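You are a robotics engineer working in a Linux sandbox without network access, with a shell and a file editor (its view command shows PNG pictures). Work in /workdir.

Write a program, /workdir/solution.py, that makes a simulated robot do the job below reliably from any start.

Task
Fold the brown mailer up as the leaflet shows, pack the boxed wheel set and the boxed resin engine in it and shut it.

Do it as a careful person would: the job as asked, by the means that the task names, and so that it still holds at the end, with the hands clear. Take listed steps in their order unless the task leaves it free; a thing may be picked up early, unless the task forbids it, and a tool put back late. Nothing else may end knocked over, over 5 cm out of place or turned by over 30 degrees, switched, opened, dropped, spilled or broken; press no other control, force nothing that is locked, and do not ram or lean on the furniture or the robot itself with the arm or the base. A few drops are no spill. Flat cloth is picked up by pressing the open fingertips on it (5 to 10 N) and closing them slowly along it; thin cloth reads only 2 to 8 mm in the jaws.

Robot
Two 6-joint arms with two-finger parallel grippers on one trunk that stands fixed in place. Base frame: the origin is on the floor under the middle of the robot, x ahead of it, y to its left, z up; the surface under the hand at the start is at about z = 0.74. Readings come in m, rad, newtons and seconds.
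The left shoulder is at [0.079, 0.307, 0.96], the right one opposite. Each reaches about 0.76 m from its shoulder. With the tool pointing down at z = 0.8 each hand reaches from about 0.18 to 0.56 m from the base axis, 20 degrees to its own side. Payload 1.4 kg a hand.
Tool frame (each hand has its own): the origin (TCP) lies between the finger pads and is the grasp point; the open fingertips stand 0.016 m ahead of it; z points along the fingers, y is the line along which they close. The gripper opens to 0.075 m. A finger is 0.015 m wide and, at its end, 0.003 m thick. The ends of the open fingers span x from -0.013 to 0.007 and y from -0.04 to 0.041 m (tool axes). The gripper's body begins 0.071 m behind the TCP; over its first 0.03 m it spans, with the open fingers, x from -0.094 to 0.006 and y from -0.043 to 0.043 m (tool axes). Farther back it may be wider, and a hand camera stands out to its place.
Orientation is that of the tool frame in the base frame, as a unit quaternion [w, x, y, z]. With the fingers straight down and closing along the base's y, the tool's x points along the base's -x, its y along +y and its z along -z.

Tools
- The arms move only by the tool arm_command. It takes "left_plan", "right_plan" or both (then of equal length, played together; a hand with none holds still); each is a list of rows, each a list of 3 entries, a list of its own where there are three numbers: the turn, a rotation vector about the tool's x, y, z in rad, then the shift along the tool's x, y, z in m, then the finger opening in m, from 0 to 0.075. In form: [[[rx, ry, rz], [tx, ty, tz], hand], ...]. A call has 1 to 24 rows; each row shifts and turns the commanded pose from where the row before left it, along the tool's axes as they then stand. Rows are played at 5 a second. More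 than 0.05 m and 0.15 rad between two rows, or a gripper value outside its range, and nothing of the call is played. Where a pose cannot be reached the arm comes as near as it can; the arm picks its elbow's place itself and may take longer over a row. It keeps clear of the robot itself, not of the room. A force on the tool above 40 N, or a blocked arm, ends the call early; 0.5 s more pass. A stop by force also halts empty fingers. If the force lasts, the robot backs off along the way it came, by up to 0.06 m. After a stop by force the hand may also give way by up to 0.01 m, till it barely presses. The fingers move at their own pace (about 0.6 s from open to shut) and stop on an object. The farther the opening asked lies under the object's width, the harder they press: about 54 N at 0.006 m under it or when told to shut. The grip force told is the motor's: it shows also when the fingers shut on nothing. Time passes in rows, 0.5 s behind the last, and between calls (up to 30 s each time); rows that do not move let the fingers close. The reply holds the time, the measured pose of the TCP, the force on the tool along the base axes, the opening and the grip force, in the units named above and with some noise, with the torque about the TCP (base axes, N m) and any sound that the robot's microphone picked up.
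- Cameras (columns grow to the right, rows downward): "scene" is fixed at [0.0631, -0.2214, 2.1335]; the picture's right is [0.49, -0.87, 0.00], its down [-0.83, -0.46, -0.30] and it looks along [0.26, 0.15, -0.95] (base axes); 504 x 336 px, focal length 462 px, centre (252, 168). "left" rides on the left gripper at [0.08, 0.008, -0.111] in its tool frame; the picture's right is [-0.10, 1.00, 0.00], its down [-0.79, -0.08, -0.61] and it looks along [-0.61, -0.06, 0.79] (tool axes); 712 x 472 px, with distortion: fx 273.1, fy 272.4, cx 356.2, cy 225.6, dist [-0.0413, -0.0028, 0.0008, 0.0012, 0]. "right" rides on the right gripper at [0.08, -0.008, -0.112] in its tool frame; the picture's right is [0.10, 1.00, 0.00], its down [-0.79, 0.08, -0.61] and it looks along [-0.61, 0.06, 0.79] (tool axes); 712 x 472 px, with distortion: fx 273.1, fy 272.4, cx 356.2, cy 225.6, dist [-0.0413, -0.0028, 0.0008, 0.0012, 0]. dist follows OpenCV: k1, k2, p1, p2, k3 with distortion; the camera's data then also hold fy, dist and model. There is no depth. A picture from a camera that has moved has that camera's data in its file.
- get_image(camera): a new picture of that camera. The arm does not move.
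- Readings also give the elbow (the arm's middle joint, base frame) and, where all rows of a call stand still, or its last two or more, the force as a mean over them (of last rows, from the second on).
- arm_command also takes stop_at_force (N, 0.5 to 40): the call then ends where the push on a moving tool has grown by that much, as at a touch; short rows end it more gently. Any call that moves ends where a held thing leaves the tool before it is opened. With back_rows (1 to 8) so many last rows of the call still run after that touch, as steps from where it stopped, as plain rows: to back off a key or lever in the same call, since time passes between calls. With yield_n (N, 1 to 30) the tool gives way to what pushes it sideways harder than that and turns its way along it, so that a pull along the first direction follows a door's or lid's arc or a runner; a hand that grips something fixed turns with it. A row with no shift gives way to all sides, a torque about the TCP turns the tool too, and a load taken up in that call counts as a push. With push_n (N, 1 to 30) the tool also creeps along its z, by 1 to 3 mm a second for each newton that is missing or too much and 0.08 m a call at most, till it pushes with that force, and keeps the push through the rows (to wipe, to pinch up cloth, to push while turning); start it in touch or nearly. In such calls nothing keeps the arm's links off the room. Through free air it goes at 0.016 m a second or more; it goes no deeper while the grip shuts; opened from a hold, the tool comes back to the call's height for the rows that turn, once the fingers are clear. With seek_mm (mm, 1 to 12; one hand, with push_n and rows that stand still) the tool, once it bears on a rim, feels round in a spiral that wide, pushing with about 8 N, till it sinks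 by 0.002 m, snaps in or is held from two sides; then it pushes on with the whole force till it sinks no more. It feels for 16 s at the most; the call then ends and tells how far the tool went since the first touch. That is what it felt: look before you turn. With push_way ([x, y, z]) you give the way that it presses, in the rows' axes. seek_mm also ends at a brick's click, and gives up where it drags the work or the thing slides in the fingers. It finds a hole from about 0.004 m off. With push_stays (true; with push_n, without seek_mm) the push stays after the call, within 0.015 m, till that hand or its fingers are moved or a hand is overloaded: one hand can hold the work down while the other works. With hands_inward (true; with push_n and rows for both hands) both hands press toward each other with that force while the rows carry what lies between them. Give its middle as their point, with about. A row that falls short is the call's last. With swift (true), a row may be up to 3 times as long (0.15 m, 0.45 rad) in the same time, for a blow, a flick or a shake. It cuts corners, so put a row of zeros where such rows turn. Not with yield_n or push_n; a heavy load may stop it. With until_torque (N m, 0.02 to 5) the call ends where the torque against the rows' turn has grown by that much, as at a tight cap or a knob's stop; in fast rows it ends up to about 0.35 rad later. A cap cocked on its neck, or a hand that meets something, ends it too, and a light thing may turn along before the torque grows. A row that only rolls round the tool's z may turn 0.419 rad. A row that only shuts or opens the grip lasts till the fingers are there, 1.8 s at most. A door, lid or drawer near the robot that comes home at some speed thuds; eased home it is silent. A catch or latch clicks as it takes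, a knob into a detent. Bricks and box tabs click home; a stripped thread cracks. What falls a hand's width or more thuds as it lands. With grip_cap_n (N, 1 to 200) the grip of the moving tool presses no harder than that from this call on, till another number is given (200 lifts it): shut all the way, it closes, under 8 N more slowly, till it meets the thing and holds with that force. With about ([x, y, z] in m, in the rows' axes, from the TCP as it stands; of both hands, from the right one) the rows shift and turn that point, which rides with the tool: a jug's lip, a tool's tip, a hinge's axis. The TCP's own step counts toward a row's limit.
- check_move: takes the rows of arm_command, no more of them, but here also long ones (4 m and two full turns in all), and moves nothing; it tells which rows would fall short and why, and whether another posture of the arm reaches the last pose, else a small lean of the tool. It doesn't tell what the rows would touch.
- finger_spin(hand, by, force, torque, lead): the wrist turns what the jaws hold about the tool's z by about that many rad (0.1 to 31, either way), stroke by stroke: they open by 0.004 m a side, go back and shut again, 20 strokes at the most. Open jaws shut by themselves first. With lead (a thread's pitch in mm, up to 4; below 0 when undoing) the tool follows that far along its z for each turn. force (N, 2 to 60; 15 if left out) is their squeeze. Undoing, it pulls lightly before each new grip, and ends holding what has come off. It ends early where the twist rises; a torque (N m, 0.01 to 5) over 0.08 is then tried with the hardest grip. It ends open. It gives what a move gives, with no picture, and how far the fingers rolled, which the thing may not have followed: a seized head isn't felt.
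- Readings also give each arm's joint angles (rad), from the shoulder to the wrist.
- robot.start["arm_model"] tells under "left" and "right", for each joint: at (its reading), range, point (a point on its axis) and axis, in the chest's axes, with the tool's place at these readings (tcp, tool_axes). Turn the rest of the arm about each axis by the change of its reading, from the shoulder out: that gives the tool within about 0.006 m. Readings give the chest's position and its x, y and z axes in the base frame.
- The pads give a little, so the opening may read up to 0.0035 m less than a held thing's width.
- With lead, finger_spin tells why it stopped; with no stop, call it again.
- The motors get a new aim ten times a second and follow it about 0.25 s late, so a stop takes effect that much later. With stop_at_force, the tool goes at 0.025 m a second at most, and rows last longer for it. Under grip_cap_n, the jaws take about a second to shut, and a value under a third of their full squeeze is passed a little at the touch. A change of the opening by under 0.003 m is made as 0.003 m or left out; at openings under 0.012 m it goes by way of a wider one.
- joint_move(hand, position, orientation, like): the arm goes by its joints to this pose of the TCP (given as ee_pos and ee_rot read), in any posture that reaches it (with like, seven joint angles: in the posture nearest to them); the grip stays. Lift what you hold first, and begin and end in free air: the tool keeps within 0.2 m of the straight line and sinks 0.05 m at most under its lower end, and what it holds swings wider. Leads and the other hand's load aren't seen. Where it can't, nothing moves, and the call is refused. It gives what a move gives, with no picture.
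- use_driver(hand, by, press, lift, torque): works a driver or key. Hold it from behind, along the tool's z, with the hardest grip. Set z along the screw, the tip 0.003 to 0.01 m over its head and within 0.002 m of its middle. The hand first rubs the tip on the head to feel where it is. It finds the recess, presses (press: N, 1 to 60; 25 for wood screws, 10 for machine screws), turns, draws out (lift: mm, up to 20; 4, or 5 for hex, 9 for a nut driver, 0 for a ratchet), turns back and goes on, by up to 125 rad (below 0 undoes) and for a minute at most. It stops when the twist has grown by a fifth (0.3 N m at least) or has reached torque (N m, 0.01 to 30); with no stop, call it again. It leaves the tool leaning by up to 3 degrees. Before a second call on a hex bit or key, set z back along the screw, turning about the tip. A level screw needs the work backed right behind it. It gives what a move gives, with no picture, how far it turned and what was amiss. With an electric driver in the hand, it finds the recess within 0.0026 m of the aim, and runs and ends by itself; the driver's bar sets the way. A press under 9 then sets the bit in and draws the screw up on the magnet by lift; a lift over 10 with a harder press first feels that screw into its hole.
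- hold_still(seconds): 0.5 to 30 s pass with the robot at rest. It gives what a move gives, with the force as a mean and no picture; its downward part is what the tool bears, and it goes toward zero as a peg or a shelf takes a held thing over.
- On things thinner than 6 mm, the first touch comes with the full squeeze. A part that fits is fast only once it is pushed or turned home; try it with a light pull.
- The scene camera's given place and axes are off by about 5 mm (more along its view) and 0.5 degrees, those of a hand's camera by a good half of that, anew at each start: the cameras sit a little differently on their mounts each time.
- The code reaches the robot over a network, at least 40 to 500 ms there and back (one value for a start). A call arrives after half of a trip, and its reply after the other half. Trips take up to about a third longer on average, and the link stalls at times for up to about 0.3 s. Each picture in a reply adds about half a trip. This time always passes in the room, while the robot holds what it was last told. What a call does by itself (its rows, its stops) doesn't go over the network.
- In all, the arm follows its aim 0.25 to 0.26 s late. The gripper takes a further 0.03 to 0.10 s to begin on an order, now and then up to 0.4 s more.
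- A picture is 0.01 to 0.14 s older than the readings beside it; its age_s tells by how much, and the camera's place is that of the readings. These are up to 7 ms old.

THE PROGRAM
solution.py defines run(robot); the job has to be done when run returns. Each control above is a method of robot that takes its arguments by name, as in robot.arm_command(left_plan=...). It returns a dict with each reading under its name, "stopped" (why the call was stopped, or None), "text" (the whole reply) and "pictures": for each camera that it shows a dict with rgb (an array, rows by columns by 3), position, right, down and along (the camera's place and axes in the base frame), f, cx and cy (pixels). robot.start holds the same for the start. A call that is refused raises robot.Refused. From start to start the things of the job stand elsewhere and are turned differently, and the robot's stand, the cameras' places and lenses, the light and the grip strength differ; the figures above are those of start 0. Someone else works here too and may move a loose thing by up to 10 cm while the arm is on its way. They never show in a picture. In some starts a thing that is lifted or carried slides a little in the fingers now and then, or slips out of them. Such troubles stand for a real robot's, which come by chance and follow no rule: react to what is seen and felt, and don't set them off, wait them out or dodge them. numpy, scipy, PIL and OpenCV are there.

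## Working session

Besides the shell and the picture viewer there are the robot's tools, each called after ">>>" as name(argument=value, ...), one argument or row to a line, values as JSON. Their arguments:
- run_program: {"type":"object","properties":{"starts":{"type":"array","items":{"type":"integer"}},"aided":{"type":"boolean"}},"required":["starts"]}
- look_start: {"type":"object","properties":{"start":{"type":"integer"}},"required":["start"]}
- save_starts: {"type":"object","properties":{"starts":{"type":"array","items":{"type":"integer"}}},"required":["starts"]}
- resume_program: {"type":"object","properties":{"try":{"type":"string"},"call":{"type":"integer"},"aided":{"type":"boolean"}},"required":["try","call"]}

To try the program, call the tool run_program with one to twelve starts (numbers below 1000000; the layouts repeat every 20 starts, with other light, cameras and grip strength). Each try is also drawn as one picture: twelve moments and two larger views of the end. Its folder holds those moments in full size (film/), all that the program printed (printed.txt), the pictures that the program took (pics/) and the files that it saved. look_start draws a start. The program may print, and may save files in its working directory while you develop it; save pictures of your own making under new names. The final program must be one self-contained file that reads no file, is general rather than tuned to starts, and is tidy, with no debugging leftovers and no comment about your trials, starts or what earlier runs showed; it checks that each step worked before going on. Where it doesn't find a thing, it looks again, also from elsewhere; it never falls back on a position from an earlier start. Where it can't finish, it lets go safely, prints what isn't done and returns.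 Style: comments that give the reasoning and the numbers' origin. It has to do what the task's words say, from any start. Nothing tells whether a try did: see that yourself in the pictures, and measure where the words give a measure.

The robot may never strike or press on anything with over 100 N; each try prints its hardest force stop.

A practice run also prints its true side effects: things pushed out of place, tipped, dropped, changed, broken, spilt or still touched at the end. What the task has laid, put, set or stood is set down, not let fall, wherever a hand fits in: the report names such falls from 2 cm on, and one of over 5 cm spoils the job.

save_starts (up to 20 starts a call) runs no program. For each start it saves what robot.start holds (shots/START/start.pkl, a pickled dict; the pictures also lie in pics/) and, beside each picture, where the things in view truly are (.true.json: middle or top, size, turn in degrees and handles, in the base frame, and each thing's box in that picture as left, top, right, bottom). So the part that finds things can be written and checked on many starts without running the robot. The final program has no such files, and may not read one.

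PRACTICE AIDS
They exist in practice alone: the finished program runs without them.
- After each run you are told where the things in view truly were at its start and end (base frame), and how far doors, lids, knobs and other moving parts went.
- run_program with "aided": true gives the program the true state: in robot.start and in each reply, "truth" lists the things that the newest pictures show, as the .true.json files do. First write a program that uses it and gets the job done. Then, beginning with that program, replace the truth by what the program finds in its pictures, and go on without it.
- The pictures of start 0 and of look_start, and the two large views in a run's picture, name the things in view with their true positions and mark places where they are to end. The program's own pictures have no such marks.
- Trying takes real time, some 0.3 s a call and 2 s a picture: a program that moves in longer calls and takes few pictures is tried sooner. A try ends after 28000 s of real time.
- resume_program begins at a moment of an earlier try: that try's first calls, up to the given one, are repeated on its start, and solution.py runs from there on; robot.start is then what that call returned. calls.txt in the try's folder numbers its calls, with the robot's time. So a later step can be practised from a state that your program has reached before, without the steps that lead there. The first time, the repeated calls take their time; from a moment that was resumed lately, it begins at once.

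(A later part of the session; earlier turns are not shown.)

```bash
cd /workdir; wc -l src/*; cat src/d_job.py
```

```text
  286 src/a_geom.py
  241 src/b_vision.py
  176 src/c_rig.py
  114 src/d_job.py
  349 src/e_fold.py
   72 src/f_pack.py
  104 src/g_lid.py
 1342 total
def pointing(azimuth, tilt=0, roll=0):
    """Tool axes with the fingers `tilt` degrees off straight down toward `azimuth`; unrolled, the camera trails."""
    return rot("z", azimuth) @ rot("y", -tilt) @ rot("z", roll) @ DOWN


def toward(dx, dy, camera):
    """Tool axes with the fingers slanting by dx and dy degrees toward x and y, and the camera at azimuth `camera`."""
    z = unit(np.array([*np.tan(np.radians([dx, dy])), -1]))
    return turn(unit(np.cross([0, 0, -1], z)) * np.arccos(-z[2])) @ rot("z", camera + 180) @ DOWN


def edgewise(azimuth, camera):
    """Tool axes with the fingers in a panel's plane toward `azimuth`, the camera to their left (1) or right (-1)."""
    return pointing(azimuth, 90, -90 * camera)


class Job:
    def __init__(self, robot):
        self.rig = Rig(robot)
        self.mailer = None
        self.seen = {}

    def at(self, hand, point, R, opening=0, finger=0, push=(0, 0, 0), frame=None):
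        """Pose with a fingertip (-1, 1, or 0 for midway) at `point`.

        All is in mm and the mailer's frame, written for the left hand and mirrored for the right."""
        mirror, frame = np.array([1, SIDE[hand], 1]), frame or self.mailer
        axes = frame.axes * mirror
        R, tip = axes @ R * mirror, np.array([4, finger * opening / 2, 16]) * mirror * MM
        return Pose(frame.origin + axes @ point * MM - R @ tip, R, opening * MM, axes @ push, tip)

    def on(self, hand, panel, point, R, opening=0, finger=0, push=(0, 0, 0), **folds):
        """As `at`, for a place on the flat blank that is carried along by `panel` as the creases stand, or as `folds` say."""
        shape = self.mailer.folded(hand, **folds)
        carry, origin = (part[NAMES.index(panel_name(hand, panel))] for part in shape.frames())
        carry = carry @ shape.axes.T
        flat = self.at(hand, point, R, opening, finger, push)
        return flat._replace(p=origin + carry @ (flat.p - shape.origin), R=carry @ flat.R)

    def place(self, hand, panel, point, **folds):
        """Where a place on the flat blank gets to, in the terms of `at`."""
        pose = self.on(hand, panel, point, DOWN, **folds)
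        return (pose.p + pose.R @ pose.contact - self.mailer.origin) @ self.mailer.axes * [1, SIDE[hand], 1] / MM

    def park(self, hand, opening=0):
        return Pose(np.array([0.3, SIDE[hand] * 0.42, 0.94]), rot("z", -SIDE[hand] * 30) @ rot("y", -10) @ DOWN, opening)

    def calibrate(self):
        rig, cal = self.rig, self.rig.calibration
        rig.move(**{h: Pose(np.array([0.3, SIDE[h] * 0.2, 0.95]), rot("z", -SIDE[h] * 60) @ DOWN, OPEN) for h in HANDS})
        views = [rig.look(h) for h in HANDS]
        mounted = {v.name: cal.learn_mount(v) for v in views}
        rig.move(**{h: self.park(h) for h in HANDS})
        views.append(rig.look("scene"))
        found = sorted(((search_blank(v), v) for v in views), key=lambda f: -f[0][0])
        blank = Mailer(*found[0][0][1:])
        def learn(view):
            support, cal.x, cal.cov = cal.match(view, blank)
            self.mailer = blank.moved(np.r_[cal.x[cal.PLACE], np.zeros(16)])
            LOG(view.name, int(np.nansum(support)), np.isfinite(support).sum(), self.mailer.state[:3] * [1000, 1000, 57.3])
        for _, view in found:
            learn(view)
        for h in HANDS:
            for point, azimuth, tilt, roll in (((40, 140, 90), -90, 35, 0), ((30, 40, 150), -50, 15, 0), ((30, 0, 90), -30, 30, 50),
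                                               ((60, 0, 70), -50, 5, 0), ((0, 0, 80), -60, 30, -70), ((20, 100, 60), -70, 5, -30)):
                try:
                    rig.move(**{h: self.at(h, point, pointing(azimuth, tilt, roll), 0 if mounted[h] else 75)})
                except Trouble:
                    LOG('skip', h, point)
                    continue
                view = rig.look(h)
                mounted[h] = mounted[h] or cal.learn_mount(view)
                learn(view)
            rig.move(**{h: self.park(h)})
        LOG(mounted)

    def lookout(self, hand):
        """A pose from which a hand's camera sees the mailer past the shut fingers."""
        frame = Mailer(*np.clip(self.mailer.state[:3], (0.32, -0.1, -0.1), (0.45, 0.1, 0.1)))
        if self.mailer["left inner"] > 70 and self.mailer["right inner"] > 70 and self.mailer["right top"] > 75:
            return self.at(hand, (-50, 210, 240), pointing(-62, 40), frame=frame)
        return self.at(hand, (-60, 145, 200), pointing(-56, 16), frame=frame)

    def survey(self, *hands):
        """Look at the mailer with the given hands, or both, and update its place and folds."""
        hands = hands or HANDS
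        self.glide(**{h: self.lookout(h) for h in hands})
        self.track([self.rig.look(h) for h in HANDS])

    def aside(self, hand):
        self.glide(**{hand: self.park(hand)})

    def let_go(self):
        rig = self.rig
        rig.aim = {h: rig.pose(h) for h in HANDS}
        rig.move(step=0.01, squeeze=200, **{h: pose._replace(opening=min(OPEN, pose.opening + 0.016)) for h, pose in rig.aim.items()})
        rig.move(step=0.015, **{h: pose._replace(p=pose.p - 0.05 * pose.R[:, 2] + [0, 0, 0.04]) for h, pose in rig.aim.items()})

    def step(self, what, done, action, *arguments, ahead=None, tries=3):
        """Do something until the pictures show that it is done."""
        for _ in range(tries):
            if done():
                return
            if ahead:
                self.centre(*ahead)
            self.note(what)
            try:
                action(*arguments)
            except Trouble as trouble:
                LOG('TROUBLE', trouble)
                self.let_go()
            self.survey()
        if not done():
            raise Failure(what)
```

```bash
cd /workdir; cat src/e_fold.py
```

```text
    def glide(self, **paths):
        self.rig.move(step=0.03, **paths)

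    def press(self, hand, point, R, force, opening=75, finger=0, above=60):
        """Come down on the card and bear on it."""
        self.glide(**{hand: [self.at(hand, (*point, z), R, opening, finger) for z in (above, 14)]})
        self.rig.move(step=0.005, rest=1, **{hand: [self.at(hand, (*point, 1), R, opening, finger, (0, 0, -f)) for f in (0, force)]})

    def lift(self, *hands, by=0.06):
        rig = self.rig
        free = {h: Pose(*rig.pose(h)[:2], rig.aim[h].opening) for h in hands}
        rig.move(step=0.02, **{h: [pose._replace(p=pose.p + [0, 0, z]) for z in (0.004, by)] for h, pose in free.items()})

    def anchor(self, hand, y=47):
        self.press(hand, (-8, y), rot("x", -15) @ pointing(0, 21), 15, 4, above=130)

    def shove(self, **ends):
        """Slide what the fingertips bear on along the table; its friction takes about 0.4 of their load."""
        rig = self.rig
        pulls = {h: -0.4 * end.push[2] * unit((end.p - rig.aim[h].p) * [1, 1, 0]) for h, end in ends.items()}
        for _ in range(4):
            rig.move(step=0.012, rest=2, **{h: end._replace(push=end.push + pulls[h]) for h, end in ends.items()})
            if all(np.linalg.norm((end.p - rig.pose(h).p)[:2]) < 0.007 for h, end in ends.items()):
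                break
            # The soft arm has stopped short: pull with what it takes, but not so hard that the fingertips slip.
            pulls = {h: limited(rig.force(h) * [1, 1, 0], -0.8 * end.push[2]) for h, end in ends.items()}

    def drag(self, x):
        """Slide and turn the mailer with a hand on each of its flat sides, or on a wing where the side is too near."""
        near = {h: self.at(h, (10, 130, 0), DOWN).p[0] < 0.28 and self.mailer["back"] < 5 for h in HANDS}

        def poses(z, force=0):
            return {h: self.at(h, (175, 112, z) if near[h] else (10, 130, z),
                               pointing(-97 + 25 * near[h] - SIDE[h] * np.degrees(self.mailer.state[2]), 28), 4, 0, (0, 0, -force))
                    for h in HANDS}

        self.glide(**poses(90))
        self.glide(**poses(14))
        for force in (0, 6):
            self.rig.move(step=0.005, **poses(1, force))
        self.mailer.state[:3] = x, 0, 0
        self.shove(**poses(1, 6))
        self.lift(*HANDS, by=0.09)

    def nudge(self, x):
        """Slide and turn the mailer with one hand on its bottom."""
        hand = "left" if self.mailer.state[1] > 0 else "right"
        self.aside(OTHER[hand])
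        self.press(hand, (-5, 0), pointing(0, 21), 9, 70, above=140)
        self.mailer.state[:3] = x, 0, 0
        self.shove(**{hand: self.at(hand, (-5, 0, 1), pointing(0, 21), 70, 0, (0, 0, -9))})
        self.lift(hand, by=0.14)

    def centre(self, near, far, slack=1):
        """Bring the mailer square before the robot, between `near` and `far` m ahead."""
        def there():
            x, y, yaw = self.mailer.state[:3]
            return near < x < far and abs(y) < 0.022 * slack and abs(yaw) < np.radians(4) * slack

        flat = all(self.mailer[hand + " outer"] < 15 for hand in HANDS)
        self.step("bring the mailer within reach", there, self.drag if flat else self.nudge, (near + far) / 2, tries=5)

    def tip_up(self, hand, panel, point, outward, azimuth, inside, length, lean=55):
        """Bear on the card at `point`, `inside` mm from a crease, pinch the far edge of its panel and tip it up."""
        rig = self.rig
        outward, angle = np.array([*outward, 0]), self.mailer[panel_name(hand, panel)]
        finger, width = -np.sign(pointing(azimuth)[:, 1] @ outward), inside + length * np.cos(np.radians(angle))
        flat = angle < 14
        start = -3.3 if flat else -1.5

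        def pose(degrees, opening, force, z=1, shared=False, under=0):
            R = turn(np.cross(outward, [0, 0, 1]) * np.radians(degrees)) @ pointing(azimuth, tilt)
            p = self.at(hand, (*point, z), R, opening, finger, (0, 0, -force))
            return p._replace(opening=max(opening - under, 0) * MM, contact=p.contact * [1, 0.6 if shared else 1, 1])

        eases = {}
        for tilt in (20, 23, 26):
            eases[tilt] = rig.ease(hand, [pose(start, 75, 19), pose(lean / 2, width, 19), pose(lean, width, 17)])
        tilt = max(eases, key=eases.get)
        LOG("tilt", panel, {k: round(v) for k, v in eases.items()})
        self.glide(**{hand: [pose(start, 75, 0, z) for z in (80, 15)], OTHER[hand]: self.park(OTHER[hand])})
        rig.move(step=0.004, rest=1, **{hand: [pose(start, 75, 0), pose(start, 75, 19, shared=flat)]})
        while True:
            rig.move(step=0.005, rest=3, squeeze=13 if flat else 10, **{hand: pose(start, width, 19, shared=flat, under=8)})
            felt = min(width, rig.pose(hand).opening / MM)
            if flat or width <= 10 or rig.reading[hand + "_grasp_force"] > 5 and felt > width - 6:
                break
            width = max(10, width - (8 if width > 45 else 16))
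        rig.move(step=0.001, **{hand: pose(start + 4, felt, 19, under=10)})
        # A panel that already stands steeply slides up the closing finger till it is upright.
        lean = lean if felt > 25 else 20
        while lean > 40 and rig.ease(hand, [pose(lean, felt, 17)]) < 0:
            lean -= 3
        rig.move(step=0.008, rest=3 if felt > 25 else 12, **{hand: pose(lean, felt, 17, under=14)})
        rig.move(step=0.01, squeeze=200, **{hand: [pose(lean / 2, max(felt, 20), 12), pose(0, 75, 6)]})
        self.lift(hand, by=0.07)
        self.expect(hand, **{panel: 62 if felt <= 25 else 21 + 0.6 * angle})

    def take(self, hand, panel, point, R, opening=30, away=0.04, rise=0.05):
        """Slide the open fingers over a panel and grip it by its faces."""
        rig = self.rig
        pose = self.on(hand, panel, (*point, 0), R, opening)
        near = pose._replace(p=pose.p - away * pose.R[:, 2])
        self.glide(**{hand: [near._replace(p=near.p + [0, 0, rise]), near]})
        rig.move(step=0.008, **{hand: pose})
        rig.move(step=0.005, rest=2, squeeze=200, **{hand: pose._replace(opening=0)})

    def bend(self, hand, panel, point, R, stages, down=5, inward=0, rest=1):
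        """Lead a gripped panel through the given fold angles, bearing down so that the bottom stays on the table."""
        path = []
        for folds in stages:
            change = self.mailer.folded(hand, **folds).state - self.mailer.state
            count = 1 + int(np.degrees(np.abs(change).max()) / 15)
            for _ in range(count):
                self.mailer = self.mailer.moved(change / count)
                path.append(self.on(hand, panel, (*point, 0), R, push=(0, -inward, -down)))
        self.rig.move(step=0.01, rest=rest, **{hand: path})

    def leave(self, hand, away=0.04, opening=0.03):
        """Open and draw back along the fingers, then up."""
        rig = self.rig
        pose = Pose(*rig.pose(hand)[:2], opening)
        rig.move(step=0.008, rest=1, **{hand: pose})
        pose = pose._replace(p=pose.p - away * pose.R[:, 2])
        rig.move(step=0.015, **{hand: [pose, pose._replace(p=pose.p + [0, 0, 0.05])]})

    def expect(self, hand, **folds):
        self.mailer = self.mailer.folded(hand, **folds)

    def tip_ear(self, hand):
        self.tip_up(hand, "back ear", (82, 80), (0, 1), 0, 10, 53)

    def start_back(self, hand):
        def ease(R):
            first = self.on(hand, "back ear", (84, 121, 0), R)
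            near = first._replace(p=first.p - 0.03 * first.R[:, 2] + [0, 0, 0.02])
            return self.rig.ease(hand, [near, first] + [self.on(hand, "back ear", (84, 121, 0), R, push=(0, 0, -5), **s) for s in stages])

        self.aside(OTHER[hand])
        for end in (96, 88, 78, 66, 56):
            stages = [dict(back=35, back_ear=58), dict(back=55, back_ear=48), dict(back=end, back_ear=96 - 0.87 * end)]
            R = max((edgewise(azimuth, -1) for azimuth in range(-100, -151, -5)), key=ease)
            if ease(R) > 4:
                break
        grip = "back ear", (84, 121), R
        self.take(hand, *grip, 40, 0.03, 0.02)
        self.bend(hand, *grip, stages, rest=8)
        self.bend(hand, *grip, [dict(back=end / 2, back_ear=60)], down=2)
        self.leave(hand, 0.03)

    def hook_side(self, hand):
        self.tip_up(hand, "inner", (-3, 158), (0, 1), 0, 5, 62)

    def tip_front(self, hand):
        self.tip_up(hand, "front", (-49, 55), (-1, 0), -90, 8, 63, 50)

    def raise_front(self, hand):
        """Carry the wall's edge up on the pad of a finger, then push the wall far over with its tip."""
        R, now = toward(12, -25, 92), min(self.mailer["front"], 60)
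        path = [self.place(hand, "front", (-119, 35, 0), front=a) - gap for a, gap in
                ((now, (14, 0, -50)), (now, (14, 0, 17)), (now, (-2, 0, 17)), (now / 2 + 31, (-2, 0, 13)), (62, (-2, 0, 10)))]
        path += [self.place(hand, "front", (x, 35, -2), front=a) for x, a in ((-111, 78), (-111, 100), (-107, 122), (-106, 145), (-106, 166))]
        path = [self.at(hand, point, R, 36, -np.sign(R[0, 1])) for point in path]
        self.aside(hand)
        self.press(OTHER[hand], (25, 150), pointing(-90, 32), 15, 30, above=110)
        self.glide(**{hand: path[:2]})
        self.rig.move(step=0.007, **{hand: path[2:7]})
        self.rig.move(step=0.007, rest=15, **{hand: path[7:] + [path[-1]._replace(push=np.array([0, 0, -6.0]))]})
        self.rig.move(step=0.012, **{hand: path[-2:3:-1]})
        self.lift(*HANDS)
        self.expect(hand, front=82)

    def fold_front_ear(self, hand):
        self.press(OTHER[hand], (0, 150), pointing(-90, 30), 15, above=110)
        self.expect(hand, front_ear=max(18, self.mailer[hand + " front ear"]))
        grip = "front ear", (-93, 113), edgewise(-10, -1)
        self.take(hand, *grip, 50)
        self.bend(hand, *grip, [dict(front=86, front_ear=40), dict(front_ear=116)], rest=15)
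        self.bend(hand, *grip, [dict(front_ear=75)], down=2)
        self.leave(hand, opening=0.04)
        self.lift(OTHER[hand])
        self.expect(hand, front=82, front_ear=65)

    def raise_back(self, hand):
        self.press(OTHER[hand], (-15, 153), pointing(-90, 40), 15, 36, above=110)
        grip = "back ear", (91, 129), edgewise(-123, -1)
        self.take(hand, *grip, 26)
        self.bend(hand, *grip, [dict(back=a, back_ear=b) for a, b in ((55, 55), (80, 25), (90, 0), (115, -4), (140, -10))], down=8, rest=25)
        self.bend(hand, *grip, [dict(back=90, back_ear=0)])
        self.finish_back_ear(hand, grip)

    def fold_back_ear(self, hand):
        self.press(OTHER[hand], (-12, 150), pointing(-90, 35), 15, 60, above=110)
        self.expect(hand, back_ear=max(20, self.mailer[hand + " back ear"]))
        grip = "back ear", (91, 127), edgewise(-120, -1)
        self.take(hand, *grip, 52)
        self.finish_back_ear(hand, grip)

    def finish_back_ear(self, hand, grip):
        self.bend(hand, *grip, [dict(back=86, back_ear=60), dict(back_ear=116)], rest=15)
        self.bend(hand, *grip, [dict(back_ear=66)], down=2)
        self.leave(hand, 0.005, 0.024)
        self.lift(OTHER[hand])
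        self.expect(hand, back=77)

    def raise_side(self, hand):
        rig = self.rig
        self.aside(hand)
        self.anchor(OTHER[hand])
        grip = ("inner", (-15, 190), edgewise(-68, -1))
        under = [self.at(hand, (-15, y, z), rot("x", 35) @ grip[2], 30, 1) for y, z in ((245, 80), (245, 14), (240, 8), (192, 8))]
        self.glide(**{hand: under[:2]})
        self.mailer = self.mailer.folded(hand, outer=6, top=2, inner=33)
        rig.move(step=0.008, rest=2, squeeze=200, **{hand: under[2:] + [self.on(hand, "inner", (-15, 190, 0), grip[2], w) for w in (16, 0)]})
        self.bend(hand, *grip, [dict(outer=30, top=4, inner=45), dict(outer=102, top=0, inner=-2)], down=0, inward=2.5, rest=12)
        self.bend(hand, *grip, [dict(outer=55, top=1, inner=18)], down=0)
        self.leave(hand, 0.04, 0.05)
        self.lift(OTHER[hand], by=0.12)
        self.expect(hand, outer=46, inner=21)

    def pinching(self, hand, outer, top, inner, force=0, low=124):
        folds = dict(outer=outer, top=top, inner=inner)
        tip = self.place(hand, "inner", (-5, 197, -1.4), **folds)
        _, across, up = (self.place(hand, "outer", (-5, low, -1.4), **folds) - tip) * [1, 1, -1]
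        lean = min(57, np.degrees(np.arctan2(up, across)))
        pose = self.at(hand, tip, rot("x", -lean) @ pointing(0, 24), np.hypot(up, across), -1, (0, -force, 0))
        return pose._replace(contact=pose.contact * [1, 0, 1])

    def meet_side(self, hand):
        now = [self.mailer[f"{hand} {name}"] for name in ("outer", "top", "inner")]
        pose, out = self.pinching(hand, *now), self.mailer.axes[:, 1] * SIDE[hand]
        self.glide(**{hand: [pose._replace(p=pose.p + 0.05 * out + [0, 0, 0.05]), pose._replace(p=pose.p + 0.03 * out)]})
        return pose

    def overbend_side(self, hand):
        self.aside(hand)
        self.anchor(OTHER[hand], 62)
        path = [self.pinching(hand, *a) for a in ((70, 3, 28, 0, 128), (95, 4, 32, 1, 132), (112, 4, 32, 2, 134), (123, 4, 32, 2.5, 134))]
        self.rig.move(step=0.012, rest=12, **{hand: [self.meet_side(hand)] + path})
        pose, out = self.pinching(hand, 65, 2, 20), self.mailer.axes[:, 1] * SIDE[hand]
        self.rig.move(step=0.015, **{hand: [self.pinching(hand, 95, 3, 22), pose, pose._replace(p=pose.p + 0.05 * out + [0, 0, 0.03])]})
        self.lift(OTHER[hand], by=0.14)
        self.expect(hand, outer=59, front_ear=78, back_ear=78, front=63, back=58)

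    def erect(self, hand, wall):
        grip = {"front": ("front ear", (-90, 122), edgewise(-8, -1)), "back": ("back ear", (90, 127), edgewise(-130, -1))}[wall]
        self.take(hand, *grip, 26, 0.045)
        self.bend(hand, *grip, [{wall: 90, wall + "_ear": 90}], down=5)

    def seat(self, hand):
        rig, other = self.rig, OTHER[hand]
        R = rot("x", -48) @ pointing(0, 24)

        def prop(y, z, opening, down=0):
            return self.at(other, (-3, -y, z), R, opening, 1, (0, 0, -down))

        def ridge(z, force=0):
            return self.at(hand, (-10, wall + 1, z), toward(0, -14, 90), 8, 0, (0, 0, -force))

        wall = self.tip(hand)[1]
        self.glide(**{other: [prop(-30, 150, 15), prop(20, 70, 15)]})
        rig.move(step=0.01, **{other: [prop(wall - 40, 20, 15), prop(wall - 22, 10, 15)]})
        rig.move(step=0.004, rest=1, **{other: [prop(wall - 22, 4, 15), prop(wall - 22, 4, 15, 10)]})
        foot, wall = wall - 22, self.tip(hand)[1]
        opening = (wall - 4.5 + self.tip(other, 1)[1]) / np.cos(np.radians(48))
        rig.move(step=0.004, rest=2, **{other: prop(foot, 4, opening, 10)})
        rig.move(step=0.01, **{hand: [self.at(hand, (-5, wall + 1, z), pointing(0, 24), 18) for z in (39, 39, 39, 85)] + [ridge(85)]})
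        rig.move(step=0.004, rest=2, **{hand: [ridge(69), ridge(67, 10)]})
        for extra, force in ((3.2, 24), (3.2, 28), (6.4, 8), (6.4, 26), (6.4, 31)):
            rig.move(step=0.004, rest=1, **{other: prop(foot, 4, opening + extra, 10)})
            rig.move(step=0.004, rest=4, **{hand: ridge(65, force)})
            if "click" in rig.reading.get("heard", ""):
                break
        rig.move(step=0.004, rest=6, **{hand: ridge(65, 27)})
        self.lift(hand)
        rig.move(step=0.006, **{other: [prop(foot, 4, 12, 10), prop(foot, 8, 12)]})
        self.glide(**{other: [prop(50, 20, 12), prop(20, 70, 12), prop(-30, 150, 12)]})

    def tip(self, hand, finger=0):
        """Where a fingertip is, in the terms of `at`."""
        p, R, opening, *_ = self.rig.pose(hand)
        tip = p + R @ [4 * MM, finger * SIDE[hand] * opening / 2, 16 * MM]
        return (tip - self.mailer.origin) @ self.mailer.axes * [1, SIDE[hand], 1] / MM

    def roll(self, hand, first):
        rig, other = self.rig, OTHER[hand]
        self.aside(hand)
        self.anchor(other, 47 if first else 38)
        top, inner = self.mailer[hand + " top"], self.mailer[hand + " inner"]

        def stages(*folds):
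            return [self.pinching(hand, a, max(b, top), max(c, inner), 3 * (top + inner > 85 and a < 90)) for a, b, c in folds]

        path = [self.meet_side(hand)] + stages((75, 4, 32), (87, 6, 45), (87, 8, 65), (87, 9, 80))
        rig.move(step=0.009, rest=2, **{hand: path})
        self.expect(hand, outer=88, top=max(9, top), inner=max(68, inner), front_ear=88, back_ear=88)
        self.lift(other, by=0.13)
        self.survey(other)
        if first:
            self.erect(other, "front")
            self.leave(other, 0.03, 0.026)
            self.survey(other)
            self.erect(other, "back")
        rig.move(step=0.006, **{hand: [self.pinching(hand, *a) for a in ((90, 10, 102), (90, 13, 116), (90, 20, 128), (90, 35, 130))]})
        if first:
            rig.move(step=0.004, rest=3, **{hand: self.at(hand, (-5, 88, 38), rot("x", -9) @ pointing(0, 24), 0, 0, (0, 0, -3))})
            self.leave(other, 0.02, 0.026)
        rig.move(step=0.004, rest=5, **{hand: self.at(hand, (-5, 89, 38), pointing(0, 24), 0, 0, (0, 0, -3))})
        self.expect(hand, outer=90, top=57, inner=123, front=88, back=88)
        if rig.pose(hand).opening > 0.013:
            rig.move(step=0.01, **{hand: stages((90, 20, 128), (90, 10, 102)) + path[::-1]})
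            raise Trouble("the inner wall jams")
        self.survey(other)
        self.seat(hand)
        self.expect(hand, top=90, inner=90)

    def press_home(self, hand):
        self.aside(OTHER[hand])
        path = [self.at(hand, (-10, 86, z), toward(18, 5, 180), 2, 0, (0, 0, -f)) for z, f in ((130, 0), (82, 0), (66, 0), (65, 25))]
        self.glide(**{hand: path[:2]})
        self.rig.move(step=0.004, rest=6, **{hand: path[2:]})
        self.lift(hand)

    def fold(self):
        def past(panel, degrees):
            return lambda: self.mailer[panel] > degrees

        if self.mailer["back"] < 31:
            self.step("raise an ear of the back wall", past("left back ear", 48), self.tip_ear, "left", ahead=(*self.flat, 1.3), tries=9)
        self.step("raise the back wall", past("back", 31), self.start_back, "left", ahead=(self.flat[0] - 0.01, self.flat[1] + 0.01, 1.8), tries=4)
        for hand in HANDS:
            self.step(f"lift the {hand} side off the table", past(hand + " inner", 17), self.hook_side, hand, ahead=(0.362, 0.39), tries=5)
        self.step("tip the front wall up", past("front", 24), self.tip_front, "right", ahead=(0.362, 0.39), tries=8)
        self.step("stand the front wall up", past("front", 76), self.raise_front, "right", ahead=(0.36, 0.41))
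        for hand in HANDS:
            self.step(f"fold the {hand} front ear", past(hand + " front ear", 52), self.fold_front_ear, hand, ahead=(0.36, 0.43))
        self.step("stand the back wall up", past("back", 70), self.raise_back, "left", ahead=(0.38, 0.41))
        for hand in HANDS:
            self.step(f"fold the {hand} back ear", past(hand + " back ear", 52), self.fold_back_ear, hand, ahead=(0.375, 0.415))
        self.step("raise the right side", past("right outer", 35), self.raise_side, "right", ahead=(0.385, 0.41))
        self.step("raise the left side", past("left outer", 35), self.raise_side, "left", ahead=(0.378, 0.42, 2))
        self.step("bend the right side in", past("right outer", 53), self.overbend_side, "right", ahead=(0.378, 0.42, 2))
        for hand in HANDS:
            self.step(f"roll the {hand} side over the ears", past(hand + " top", 72), self.roll, hand, hand == "left", ahead=(0.378, 0.42, 2))
        for hand in HANDS[::-1]:
            self.press_home(hand)
        self.survey()
        self.centre(0.38, 0.408, 1.3)
```

```bash
cd /workdir; cat src/c_rig.py; cat src/f_pack.py src/g_lid.py
```

```text
# --------------------------------------------------------------------------- moving

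class Trouble(Exception):
    """A move did not work; the step may be tried again."""


class Failure(Exception):
    """A step did not work in spite of new tries."""


class Pose(NamedTuple):
    """TCP, tool axes and opening of a hand, and the force (N) to push with at `contact` (tool frame)."""
    p: np.ndarray
    R: np.ndarray
    opening: float
    push: np.ndarray = np.zeros(3)
    contact: np.ndarray = np.zeros(3)

    def toward(self, other, share):
        """Part of the way to another pose, with the contact point going in a straight line."""
        p, _, opening, push, contact = (a + share * (b - a) for a, b in zip(self, other))
        R = self.R @ turn(share * rotvec(self.R.T @ other.R))
        return Pose(p + (self.R + share * (other.R - self.R) - R) @ contact, R, opening, push, contact)

    def rows_to(self, other, step):
        return max(np.linalg.norm(other.p - self.p) / step, abs(other.opening - self.opening) / (2 * step),
                   np.linalg.norm(rotvec(self.R.T @ other.R)) / min(0.13, 10 * step),
                   np.linalg.norm(other.push - self.push) / min(4, 700 * step))


class Rig:
    """The two arms, moved by their true poses in the base frame."""

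    # Corners of the hand in the tool frame: fingertips, palm and camera.
    OUTLINE = np.array([(x, s * y, z) for s in (-1, 1) for x, y, z in
                        ((4, 40, 16), (6, 55, -71), (-94, 55, -71), (105, 22, -102), (105, 22, -138))]) * MM

    def __init__(self, robot):
        self.robot, self.reading = robot, robot.start
        chest = np.array(robot.start["chest position"])
        self.arms = {h: Arm(robot.start["arm_model"][h], chest) for h in HANDS}
        self.calibration = Calibration(self.arms)
        self.command = {h: read_pose(robot.start, h) for h in HANDS}
        self.aim = {h: Pose(*self.command[h], OPEN) for h in HANDS}
        self.slack = {h: np.zeros(6) for h in HANDS}
        self.carrying = False

    def joints(self, hand):
        return np.array(self.reading[hand + "_joint angles"])[Arm.JOINTS]

    def pose(self, hand):
        p, R = read_pose(self.reading, hand)
        shift, twist = self.calibration.error(hand, self.joints(hand))
        return Pose(p + shift, twist @ R, self.reading[hand + "_grip_width"])

    def force(self, hand):
        """The force with which the contact point pushes, from how far the soft joints are bent."""
        arm, (p, R) = self.arms[hand], read_pose(self.reading, hand)
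        q = arm.inverse(p, R, self.joints(hand))[0]
        bent = arm.inverse(*self.command[hand], q)[0] - q - self.slack[hand]
        return np.linalg.lstsq((arm.jacobian(q, p + R @ self.aim[hand].contact)[:3] / Arm.STIFFNESS).T, bent, rcond=None)[0]

    def look(self, camera):
        picture = self.robot.get_image(camera=camera)["pictures"][camera]
        if camera == "scene":
            return View(camera, picture)
        return View(camera, picture, self.joints(camera), read_pose(self.reading, camera))

    def ease(self, hand, poses):
        """Least room that the poses leave: degrees to a joint's end, or mm to the table or the robot's own body."""
        arm, q, least = self.arms[hand], np.array([0, 0.2, 1.6, 1.3, 1.57, 0]), np.inf
        for p, R, opening, push, contact in poses:
            table = (p + self.OUTLINE[self.OUTLINE[:, 2] < 0] @ R.T)[:, 2] - TABLE
            q = arm.inverse(p, R, q)[0]
            shift, twist = self.calibration.error(hand, q)
            q, miss = arm.inverse(p - shift, twist.T @ R, q)
            led = arm.lead(q, p - shift + R @ contact, push)
            p, R, _, _ = arm.forward(led)
            ends = np.degrees(np.minimum(led - arm.limits[:, 0], arm.limits[:, 1] - led)) - [0, 0, 20, 0, 10, 0]
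            x, _, z = (p + self.OUTLINE @ R.T).T
            body = np.where(z > 0.88, np.hypot(np.maximum(x - 0.15, 0), z - 0.88), x - 0.15) - 0.015
            least = min(least, ends.min() - 3 * miss / MM, body.min() / MM, table.min() / MM)
        return least

    def plan(self, paths, step):
        """Commanded poses, row by row, that lead each hand through its poses; None if out of reach."""
        rows = {h: [] for h in paths}
        q, last = {h: self.joints(h) for h in paths}, dict(self.aim)
        slack = dict(self.slack)
        for goals in zip(*paths.values()):
            goals = dict(zip(paths, goals))
            count = 1 + int(max(last[h].rows_to(goal, step) for h, goal in goals.items()))
            for (h, goal), i in itertools.product(goals.items(), range(count)):
                p, R, opening, push, contact = last[h].toward(goal, (i + 1) / count)
                before = q[h]
                for _ in range(2):
                    shift, twist = self.calibration.error(h, q[h])
                    q[h], miss = self.arms[h].inverse(p - shift, twist.T @ R, q[h])
                # Fast rows are in free air, where the nearest pose will do.
                if miss > (0.03 if step > 0.014 else 0.01):
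                    return None
                if rows[h]:
                    slack[h] = np.clip(slack[h] + 2 * (q[h] - before), -Arm.DRAG, Arm.DRAG)
                led = self.arms[h].lead(q[h] + slack[h], p - shift + R @ contact, push)
                rows[h].append(Pose(*self.arms[h].forward(led)[:2], opening))
            last.update(goals)
        self.slack = slack
        return rows

    def move(self, step=0.03, rest=0, squeeze=None, **paths):
        """Lead the named hands through a pose or a list of poses, by at most `step` m a row."""
        paths = {h: path if isinstance(path, list) else [path] for h, path in paths.items()}
        longest = max(map(len, paths.values()))
        paths = {h: path + path[-1:] * (longest - len(path)) for h, path in paths.items()}
        poses = self.plan(paths, step)
        if poses is None:
            raise Trouble("a pose is out of reach")
        self.aim.update({h: path[-1] for h, path in paths.items()})
        self.play({h: rows + rows[-1:] * rest for h, rows in poses.items()}, squeeze)
        if step >= 0.02:
            for hand in paths:
                self.trim(hand)

    def trim(self, hand):
        """Rows are relative, so the command is known only by reckoning; in free air the readings correct it."""
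        arm, reckoned = self.arms[hand], Pose(*self.command[hand], 0)
        q = arm.inverse(*read_pose(self.reading, hand), self.joints(hand))[0]
        seen = Pose(*arm.forward(q + self.slack[hand])[:2], 0)
        if np.linalg.norm(seen.p - reckoned.p) < 0.02:
            self.command[hand] = reckoned.toward(seen, 0.4)[:2]

    def sweep(self, most, step=0.01, **paths):
        """Move against a load: each leg pushes with the force felt on the last one, up to `most` N."""
        for goals in zip(*paths.values()):
            self.move(step, **{h: goal._replace(push=goal.push + limited(self.force(h), most)) for h, goal in zip(paths, goals)})

    def play(self, poses, squeeze):
        """Send commanded poses, 24 to a call."""
        options = {"grip_cap_n": squeeze} if squeeze else {}
        while any(poses.values()):
            # After a stop the command starts again at the measured pose, so the way back may need several rows.
            now = {h: Pose(*self.command[h], poses[h][0].opening) for h in poses}
            count = int(max(now[h].rows_to(poses[h][0], 0.04) for h in poses))
            poses = {h: [now[h].toward(rows[0], (i + 1) / (count + 1)) for i in range(count)] + rows
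                     for h, rows in poses.items()}
            plans = {h + "_plan": [self.row(h, *pose[:3]) for pose in rows[:24]] for h, rows in poses.items()}
            self.reading, options = self.robot.arm_command(**plans, **options), {}
            stop = self.reading["stopped"]
            short = {key.split()[0]: why for key, why in self.reading.items() if "out of reach" in key}
            played = int(re.search(r"\d+", stop or max(short.values(), default="24")).group())
            if stop:
                held = {h: Pose(*self.command[h], self.aim[h].opening) for h in HANDS}
                self.command = {h: read_pose(self.reading, h) for h in HANDS}
                # Card that swings between the fingers counts as a lost thing; that is no reason to give up.
                if "held thing left" not in stop or self.carrying:
                    raise Trouble(f"a move ended early: {stop}")
                length = max(map(len, poses.values()))
                poses, played = {h: poses.get(h, [held[h]] * length) for h in HANDS}, played - 1
            elif short:
                # The call ends at a row that falls short, and the command stays where the arm got to.
                for h, rows in poses.items():
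                    before, after = ([now[h]] + rows)[played - 1:played + 1]
                    shift, angle = map(float, re.search(r"by (\S+) m and (\S+) rad", short.get(h, "by 0 m and 0 rad")).groups())
                    missing = max(shift / (np.linalg.norm(after.p - before.p) + 1e-6),
                                  angle / (np.linalg.norm(rotvec(before.R.T @ after.R)) + 1e-6))
                    self.command[h] = after.toward(before, min(missing, 1))[:2]
                if played <= count:
                    raise Trouble(f"a move fell short: {max(short.values())}")
            poses = {h: rows[played:] for h, rows in poses.items()}

    def row(self, hand, p, R, opening):
        p0, R0 = self.command[hand]
        self.command[hand] = p, R
        return [rotvec(R0.T @ R).tolist(), (R0.T @ (p - p0)).tolist(), float(np.clip(opening, 0, OPEN))]



    def room(self, point):
        """Distance on the table from a point to the mailer as seen from above."""
        Rs, ts = self.mailer.frames()
        marks = np.einsum("nij,nj->ni", Rs[MARK_PANEL], MARK_AT) + ts[MARK_PANEL]
        return np.linalg.norm((marks - point)[:, :2], axis=1).min()

    def slide(self, item):
        """Bear on an item and slide it to a free place beside the work, where a hand can take it whichever way it lies."""
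        rig = self.rig
        hand = "left" if item.origin[1] > self.mailer.state[1] else "right"
        places = [np.array([x, SIDE[hand] * 0.345, TABLE]) for x in np.arange(0.45, 0.54, 0.01)]
        goal = max(places, key=lambda place: min(self.room(place), 0.08))
        corner = np.array([item.origin[0], *goal[1:]])

        def pose(place, z, force=0):
            return self.at(hand, (0, 0, z), pointing(0, tilt), 20, 0, (0, 0, -force), item._replace(origin=place, yaw=0))

        for tilt in range(20, 41, 5):
            if rig.ease(hand, [pose(place, z) for place in (item.origin, corner) for z in (20, 80)]) > 20:
                break
        top = item.size[2] - 2
        self.glide(**{hand: [pose(item.origin, z) for z in (90, top + 12)]})
        rig.move(step=0.005, rest=1, **{hand: [pose(item.origin, top, force) for force in (0, 5)]})
        for place in (corner, goal):
            self.shove(**{hand: pose(place, top, 5)})
        self.lift(hand, by=0.08)
        self.seen[item.name] = goal

    def make_room(self):
        for kind in ITEMS:
            for _ in range(4):
                item = self.locate(kind)
                if abs(item.origin[1]) > 0.315:
                    break
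                self.slide(item)
            else:
                raise Failure(f"move the {kind.name} out of the way")

    def grip(self, hand, item, z, opening):
        return self.at(hand, (-10, 0, z), pointing(0, 22), opening, frame=item)

    def pack(self, kind):
        rig = self.rig
        for _ in range(6):
            item = self.locate(kind)
            x, y, _ = (item.origin - self.mailer.origin) @ self.mailer.axes / MM
            if abs(x) < HALF_X and abs(y) < HALF_Y:
                return
            hand = "left" if y > 0 else "right"
            ease, item = max(((rig.ease(hand, [self.grip(hand, way, z, 75) for z in (4, 60)]), way)
                              for way in (item, item._replace(yaw=item.yaw + np.pi))), key=lambda pair: pair[0])
            if ease < 15 or abs(y) < 290:
                self.slide(item)
                continue
            self.glide(**{hand: [self.grip(hand, item, z, 75) for z in (110, 35)], OTHER[hand]: self.park(OTHER[hand])})
            rig.look(hand)
            rig.move(step=0.008, rest=1, **{hand: self.grip(hand, item, 4, 75)})
            rig.move(step=0.015, rest=7, squeeze=12, **{hand: self.grip(hand, item, 4, 0)})

            def over(x, y, z, opening=0):
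                return self.at(hand, (x, y, z), pointing(0, 22), opening)

            self.glide(**{hand: [self.grip(hand, item, 18, 0), over(0, 280, 18), over(-25, 165, 18), over(-25, 150, 85), over(-20, 34, 85), over(-8, 34, 75)]})
            rig.look(hand)
            rig.move(step=0.01, **{hand: over(-8, 34, 12)})
            rig.move(step=0.004, rest=1, **{hand: over(-8, 34, 4)})
            rig.move(step=0.015, rest=3, **{hand: over(-8, 34, 4, kind.size[1] + 8)})
            rig.move(step=0.015, squeeze=200, **{hand: over(-8, 34, 110, kind.size[1] + 8)})
            self.seen[kind.name] = over(2, 34, 0).p
            self.survey()
        raise Failure(f"pack the {kind.name}")

    def holding(self, hand, z, opening, force=0, y=50):
        return self.at(hand, (-57, y, z), pointing(-90, 54), opening, 0, (0, 0, -force))

    def hold_box(self, hand):
        """Grip the front wall and bear down; the hand leans far out, so that the lid's flap clears it."""
        self.glide(**{hand: [self.holding(hand, 100, 25, y=170), self.holding(hand, 88, 25)], OTHER[hand]: self.park(OTHER[hand])})
        self.rig.move(step=0.01, squeeze=200, rest=2, **{hand: [self.holding(hand, 51, opening) for opening in (25, 0)]})
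        self.rig.move(step=0.01, **{hand: self.holding(hand, 51, 0, 9)})

    def free_box(self, hand):
        self.rig.move(step=0.015, **{hand: [self.holding(hand, *a) for a in ((51, 0), (51, 25), (51, 25), (85, 25))]})
        self.glide(**{hand: self.holding(hand, 100, 25, y=170)})

    def crease_wing(self, hand):
        self.hold_box(OTHER[hand])
        grip = "wing", (185, 121), edgewise(-135, -1)
        self.take(hand, *grip, 40)
        self.bend(hand, *grip, [dict(wing=113, lid=-3)], down=0, rest=12)
        self.bend(hand, *grip, [dict(wing=65)], down=0)
        self.leave(hand, 0.045, 0.03)
        self.aside(hand)
        self.free_box(OTHER[hand])

    def crease_flap(self, hand):
        self.hold_box(OTHER[hand])
        grip = "flap", (262, 30), edgewise(-140, -1)
        self.take(hand, *grip, 40, rise=0)
        self.bend(hand, *grip, [dict(lid=-10, flap=50), dict(lid=-22, flap=102)], down=0, rest=12)
        self.bend(hand, *grip, [dict(lid=-5, flap=57)], down=0)
        self.leave(hand, 0.045, 0.03)
        self.aside(hand)
        self.free_box(OTHER[hand])
        self.expect(hand, lid=-2, flap=52)

    def astride(self, hand, point, tilt, opening, finger):
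        """Fingers closing along x, with the one nearer to the robot (-1) or the farther one (1) at `point`."""
        R = pointing(0, tilt, -90)
        return self.at(hand, point, R, opening, finger * np.sign(R[0, 1]))

    def pinch_flap(self, hand):
        def pose(x, z, opening, tilt=15, y=5):
            return self.astride(hand, (x, y, z), tilt, opening, -1)

        self.glide(**{hand: [pose(40, 225, 70, 28, 200), pose(42, 222, 70, 28)], OTHER[hand]: self.park(OTHER[hand])})
        path = [pose(*a) for a in ((42, 198, 70, 25), (20, 188, 70, 20), (1, 170, 70), (-1, 150, 64), (6, 133, 56), (19, 131, 22))]
        self.rig.move(step=0.007, rest=12, **{hand: path})
        self.expect(hand, lid=3, flap=83)
        self.rig.move(step=0.01, **{hand: [pose(6, 135, 60), pose(-8, 165, 70), pose(-8, 200, 70, 25)]})
        self.glide(**{hand: pose(-8, 200, 70, 25, 220)})

    def pinch_wing(self, hand):
        self.hold_box(OTHER[hand])
        R = rot("y", 90 - self.mailer["back"] - self.mailer["lid"]) @ pointing(-90, 71)
        path = [self.at(hand, self.place(hand, "lid", (163, y, ahead)), R, opening, -np.sign(R[0, 1]))
                for ahead, y, opening in ((50, 190, 60), (34, 125, 60), (36, 83, 58), (33, 64, 54), (27, 56, 44), (9, 55, 11), (36, 170, 58))]
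        self.glide(**{hand: path[:2]})
        self.rig.move(step=0.007, rest=12, **{hand: path[2:6]})
        self.expect(hand, wing=91)
        self.rig.move(step=0.01, **{hand: [path[4], path[2]]})
        self.glide(**{hand: path[6]})
        self.free_box(OTHER[hand])

    def tuck(self, hand):
        rig = self.rig

        def corner(lid, flap, tilt, wider=0, up=0, y=0):
            tip = self.place(hand, "flap", (265, y, -1.4), lid=lid, flap=flap)
            edge, hinge = (self.place(hand, "lid", (x, y, -1.4), lid=lid) - tip for x in (229, 119))
            _, across, along = pointing(0, tilt, -90).T
            other = edge + (hinge - edge) * (edge @ along) / ((edge - hinge) @ along)
            return self.astride(hand, tip + [0, 0, up], tilt, min(75, max(abs(other @ across), abs(edge @ across)) + wider), -1)

        def on_lid(lid, tilt, opening):
            return self.astride(hand, self.place(hand, "lid", (194, 0, -1.4), lid=lid), tilt, opening, 1)

        now = self.mailer["lid"], self.mailer["flap"]
        self.glide(**{hand: [corner(*now, 25, 30, 35, y) for y in (200, 0)], OTHER[hand]: self.park(OTHER[hand])})
        rig.move(step=0.006, **{hand: [corner(now[0] + a, *b) for a, *b in ((0, now[1] + 2, 22, 25), (6, 100, 16, 20), (10, 113, 12, 8), (12, 113, 12))]})
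        stages = (20, 113, 12), (30, 113, 12), (40, 113, 12), (48, 114, 17), (55, 115, 23), (61, 115, 27), (66, 114, 28), (69, 112, 26)
        rig.sweep(5, 0.006, **{hand: [corner(*stage) for stage in stages if stage[0] > now[0] + 14]})
        rig.sweep(8, 0.006, **{hand: [on_lid(*a) for a in ((73, 12, 45), (76, 10, 62), (83, 10, 62), (90, 10, 62))]})
        rig.move(step=0.005, rest=10, **{hand: on_lid(90, 10, 62)._replace(push=np.array([0, 0, -16.0]))})
        self.expect(hand, lid=90, flap=90)
        self.lift(hand, by=0.1)

    def shut(self):
        def past(panel, degrees):
            return lambda: self.mailer[panel] > degrees

        for hand in HANDS:
            self.step(f"crease the {hand} wing of the lid", past(hand + " wing", 48), self.crease_wing, hand)
        self.step("crease the tuck flap", past("flap", 42), self.crease_flap, "right")
        self.step("fold the tuck flap in", past("flap", 72), self.pinch_flap, "right")
        for hand in HANDS[::-1]:
            self.step(f"fold the {hand} wing in", past(hand + " wing", 87), self.pinch_wing, hand)
        self.step("shut the lid", past("lid", 86), self.tuck, "left")

    def prepare(self):
        self.make_room()
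        Rs, ts = self.mailer.frames()
        far = (np.einsum("nij,nj->ni", Rs[MARK_PANEL], MARK_AT) + ts[MARK_PANEL])[:, 0].max()
        self.survey()
        self.flat = tuple(np.clip(far - 0.277, 0.283, 0.345) + np.array([-0.012, 0.012]))
```

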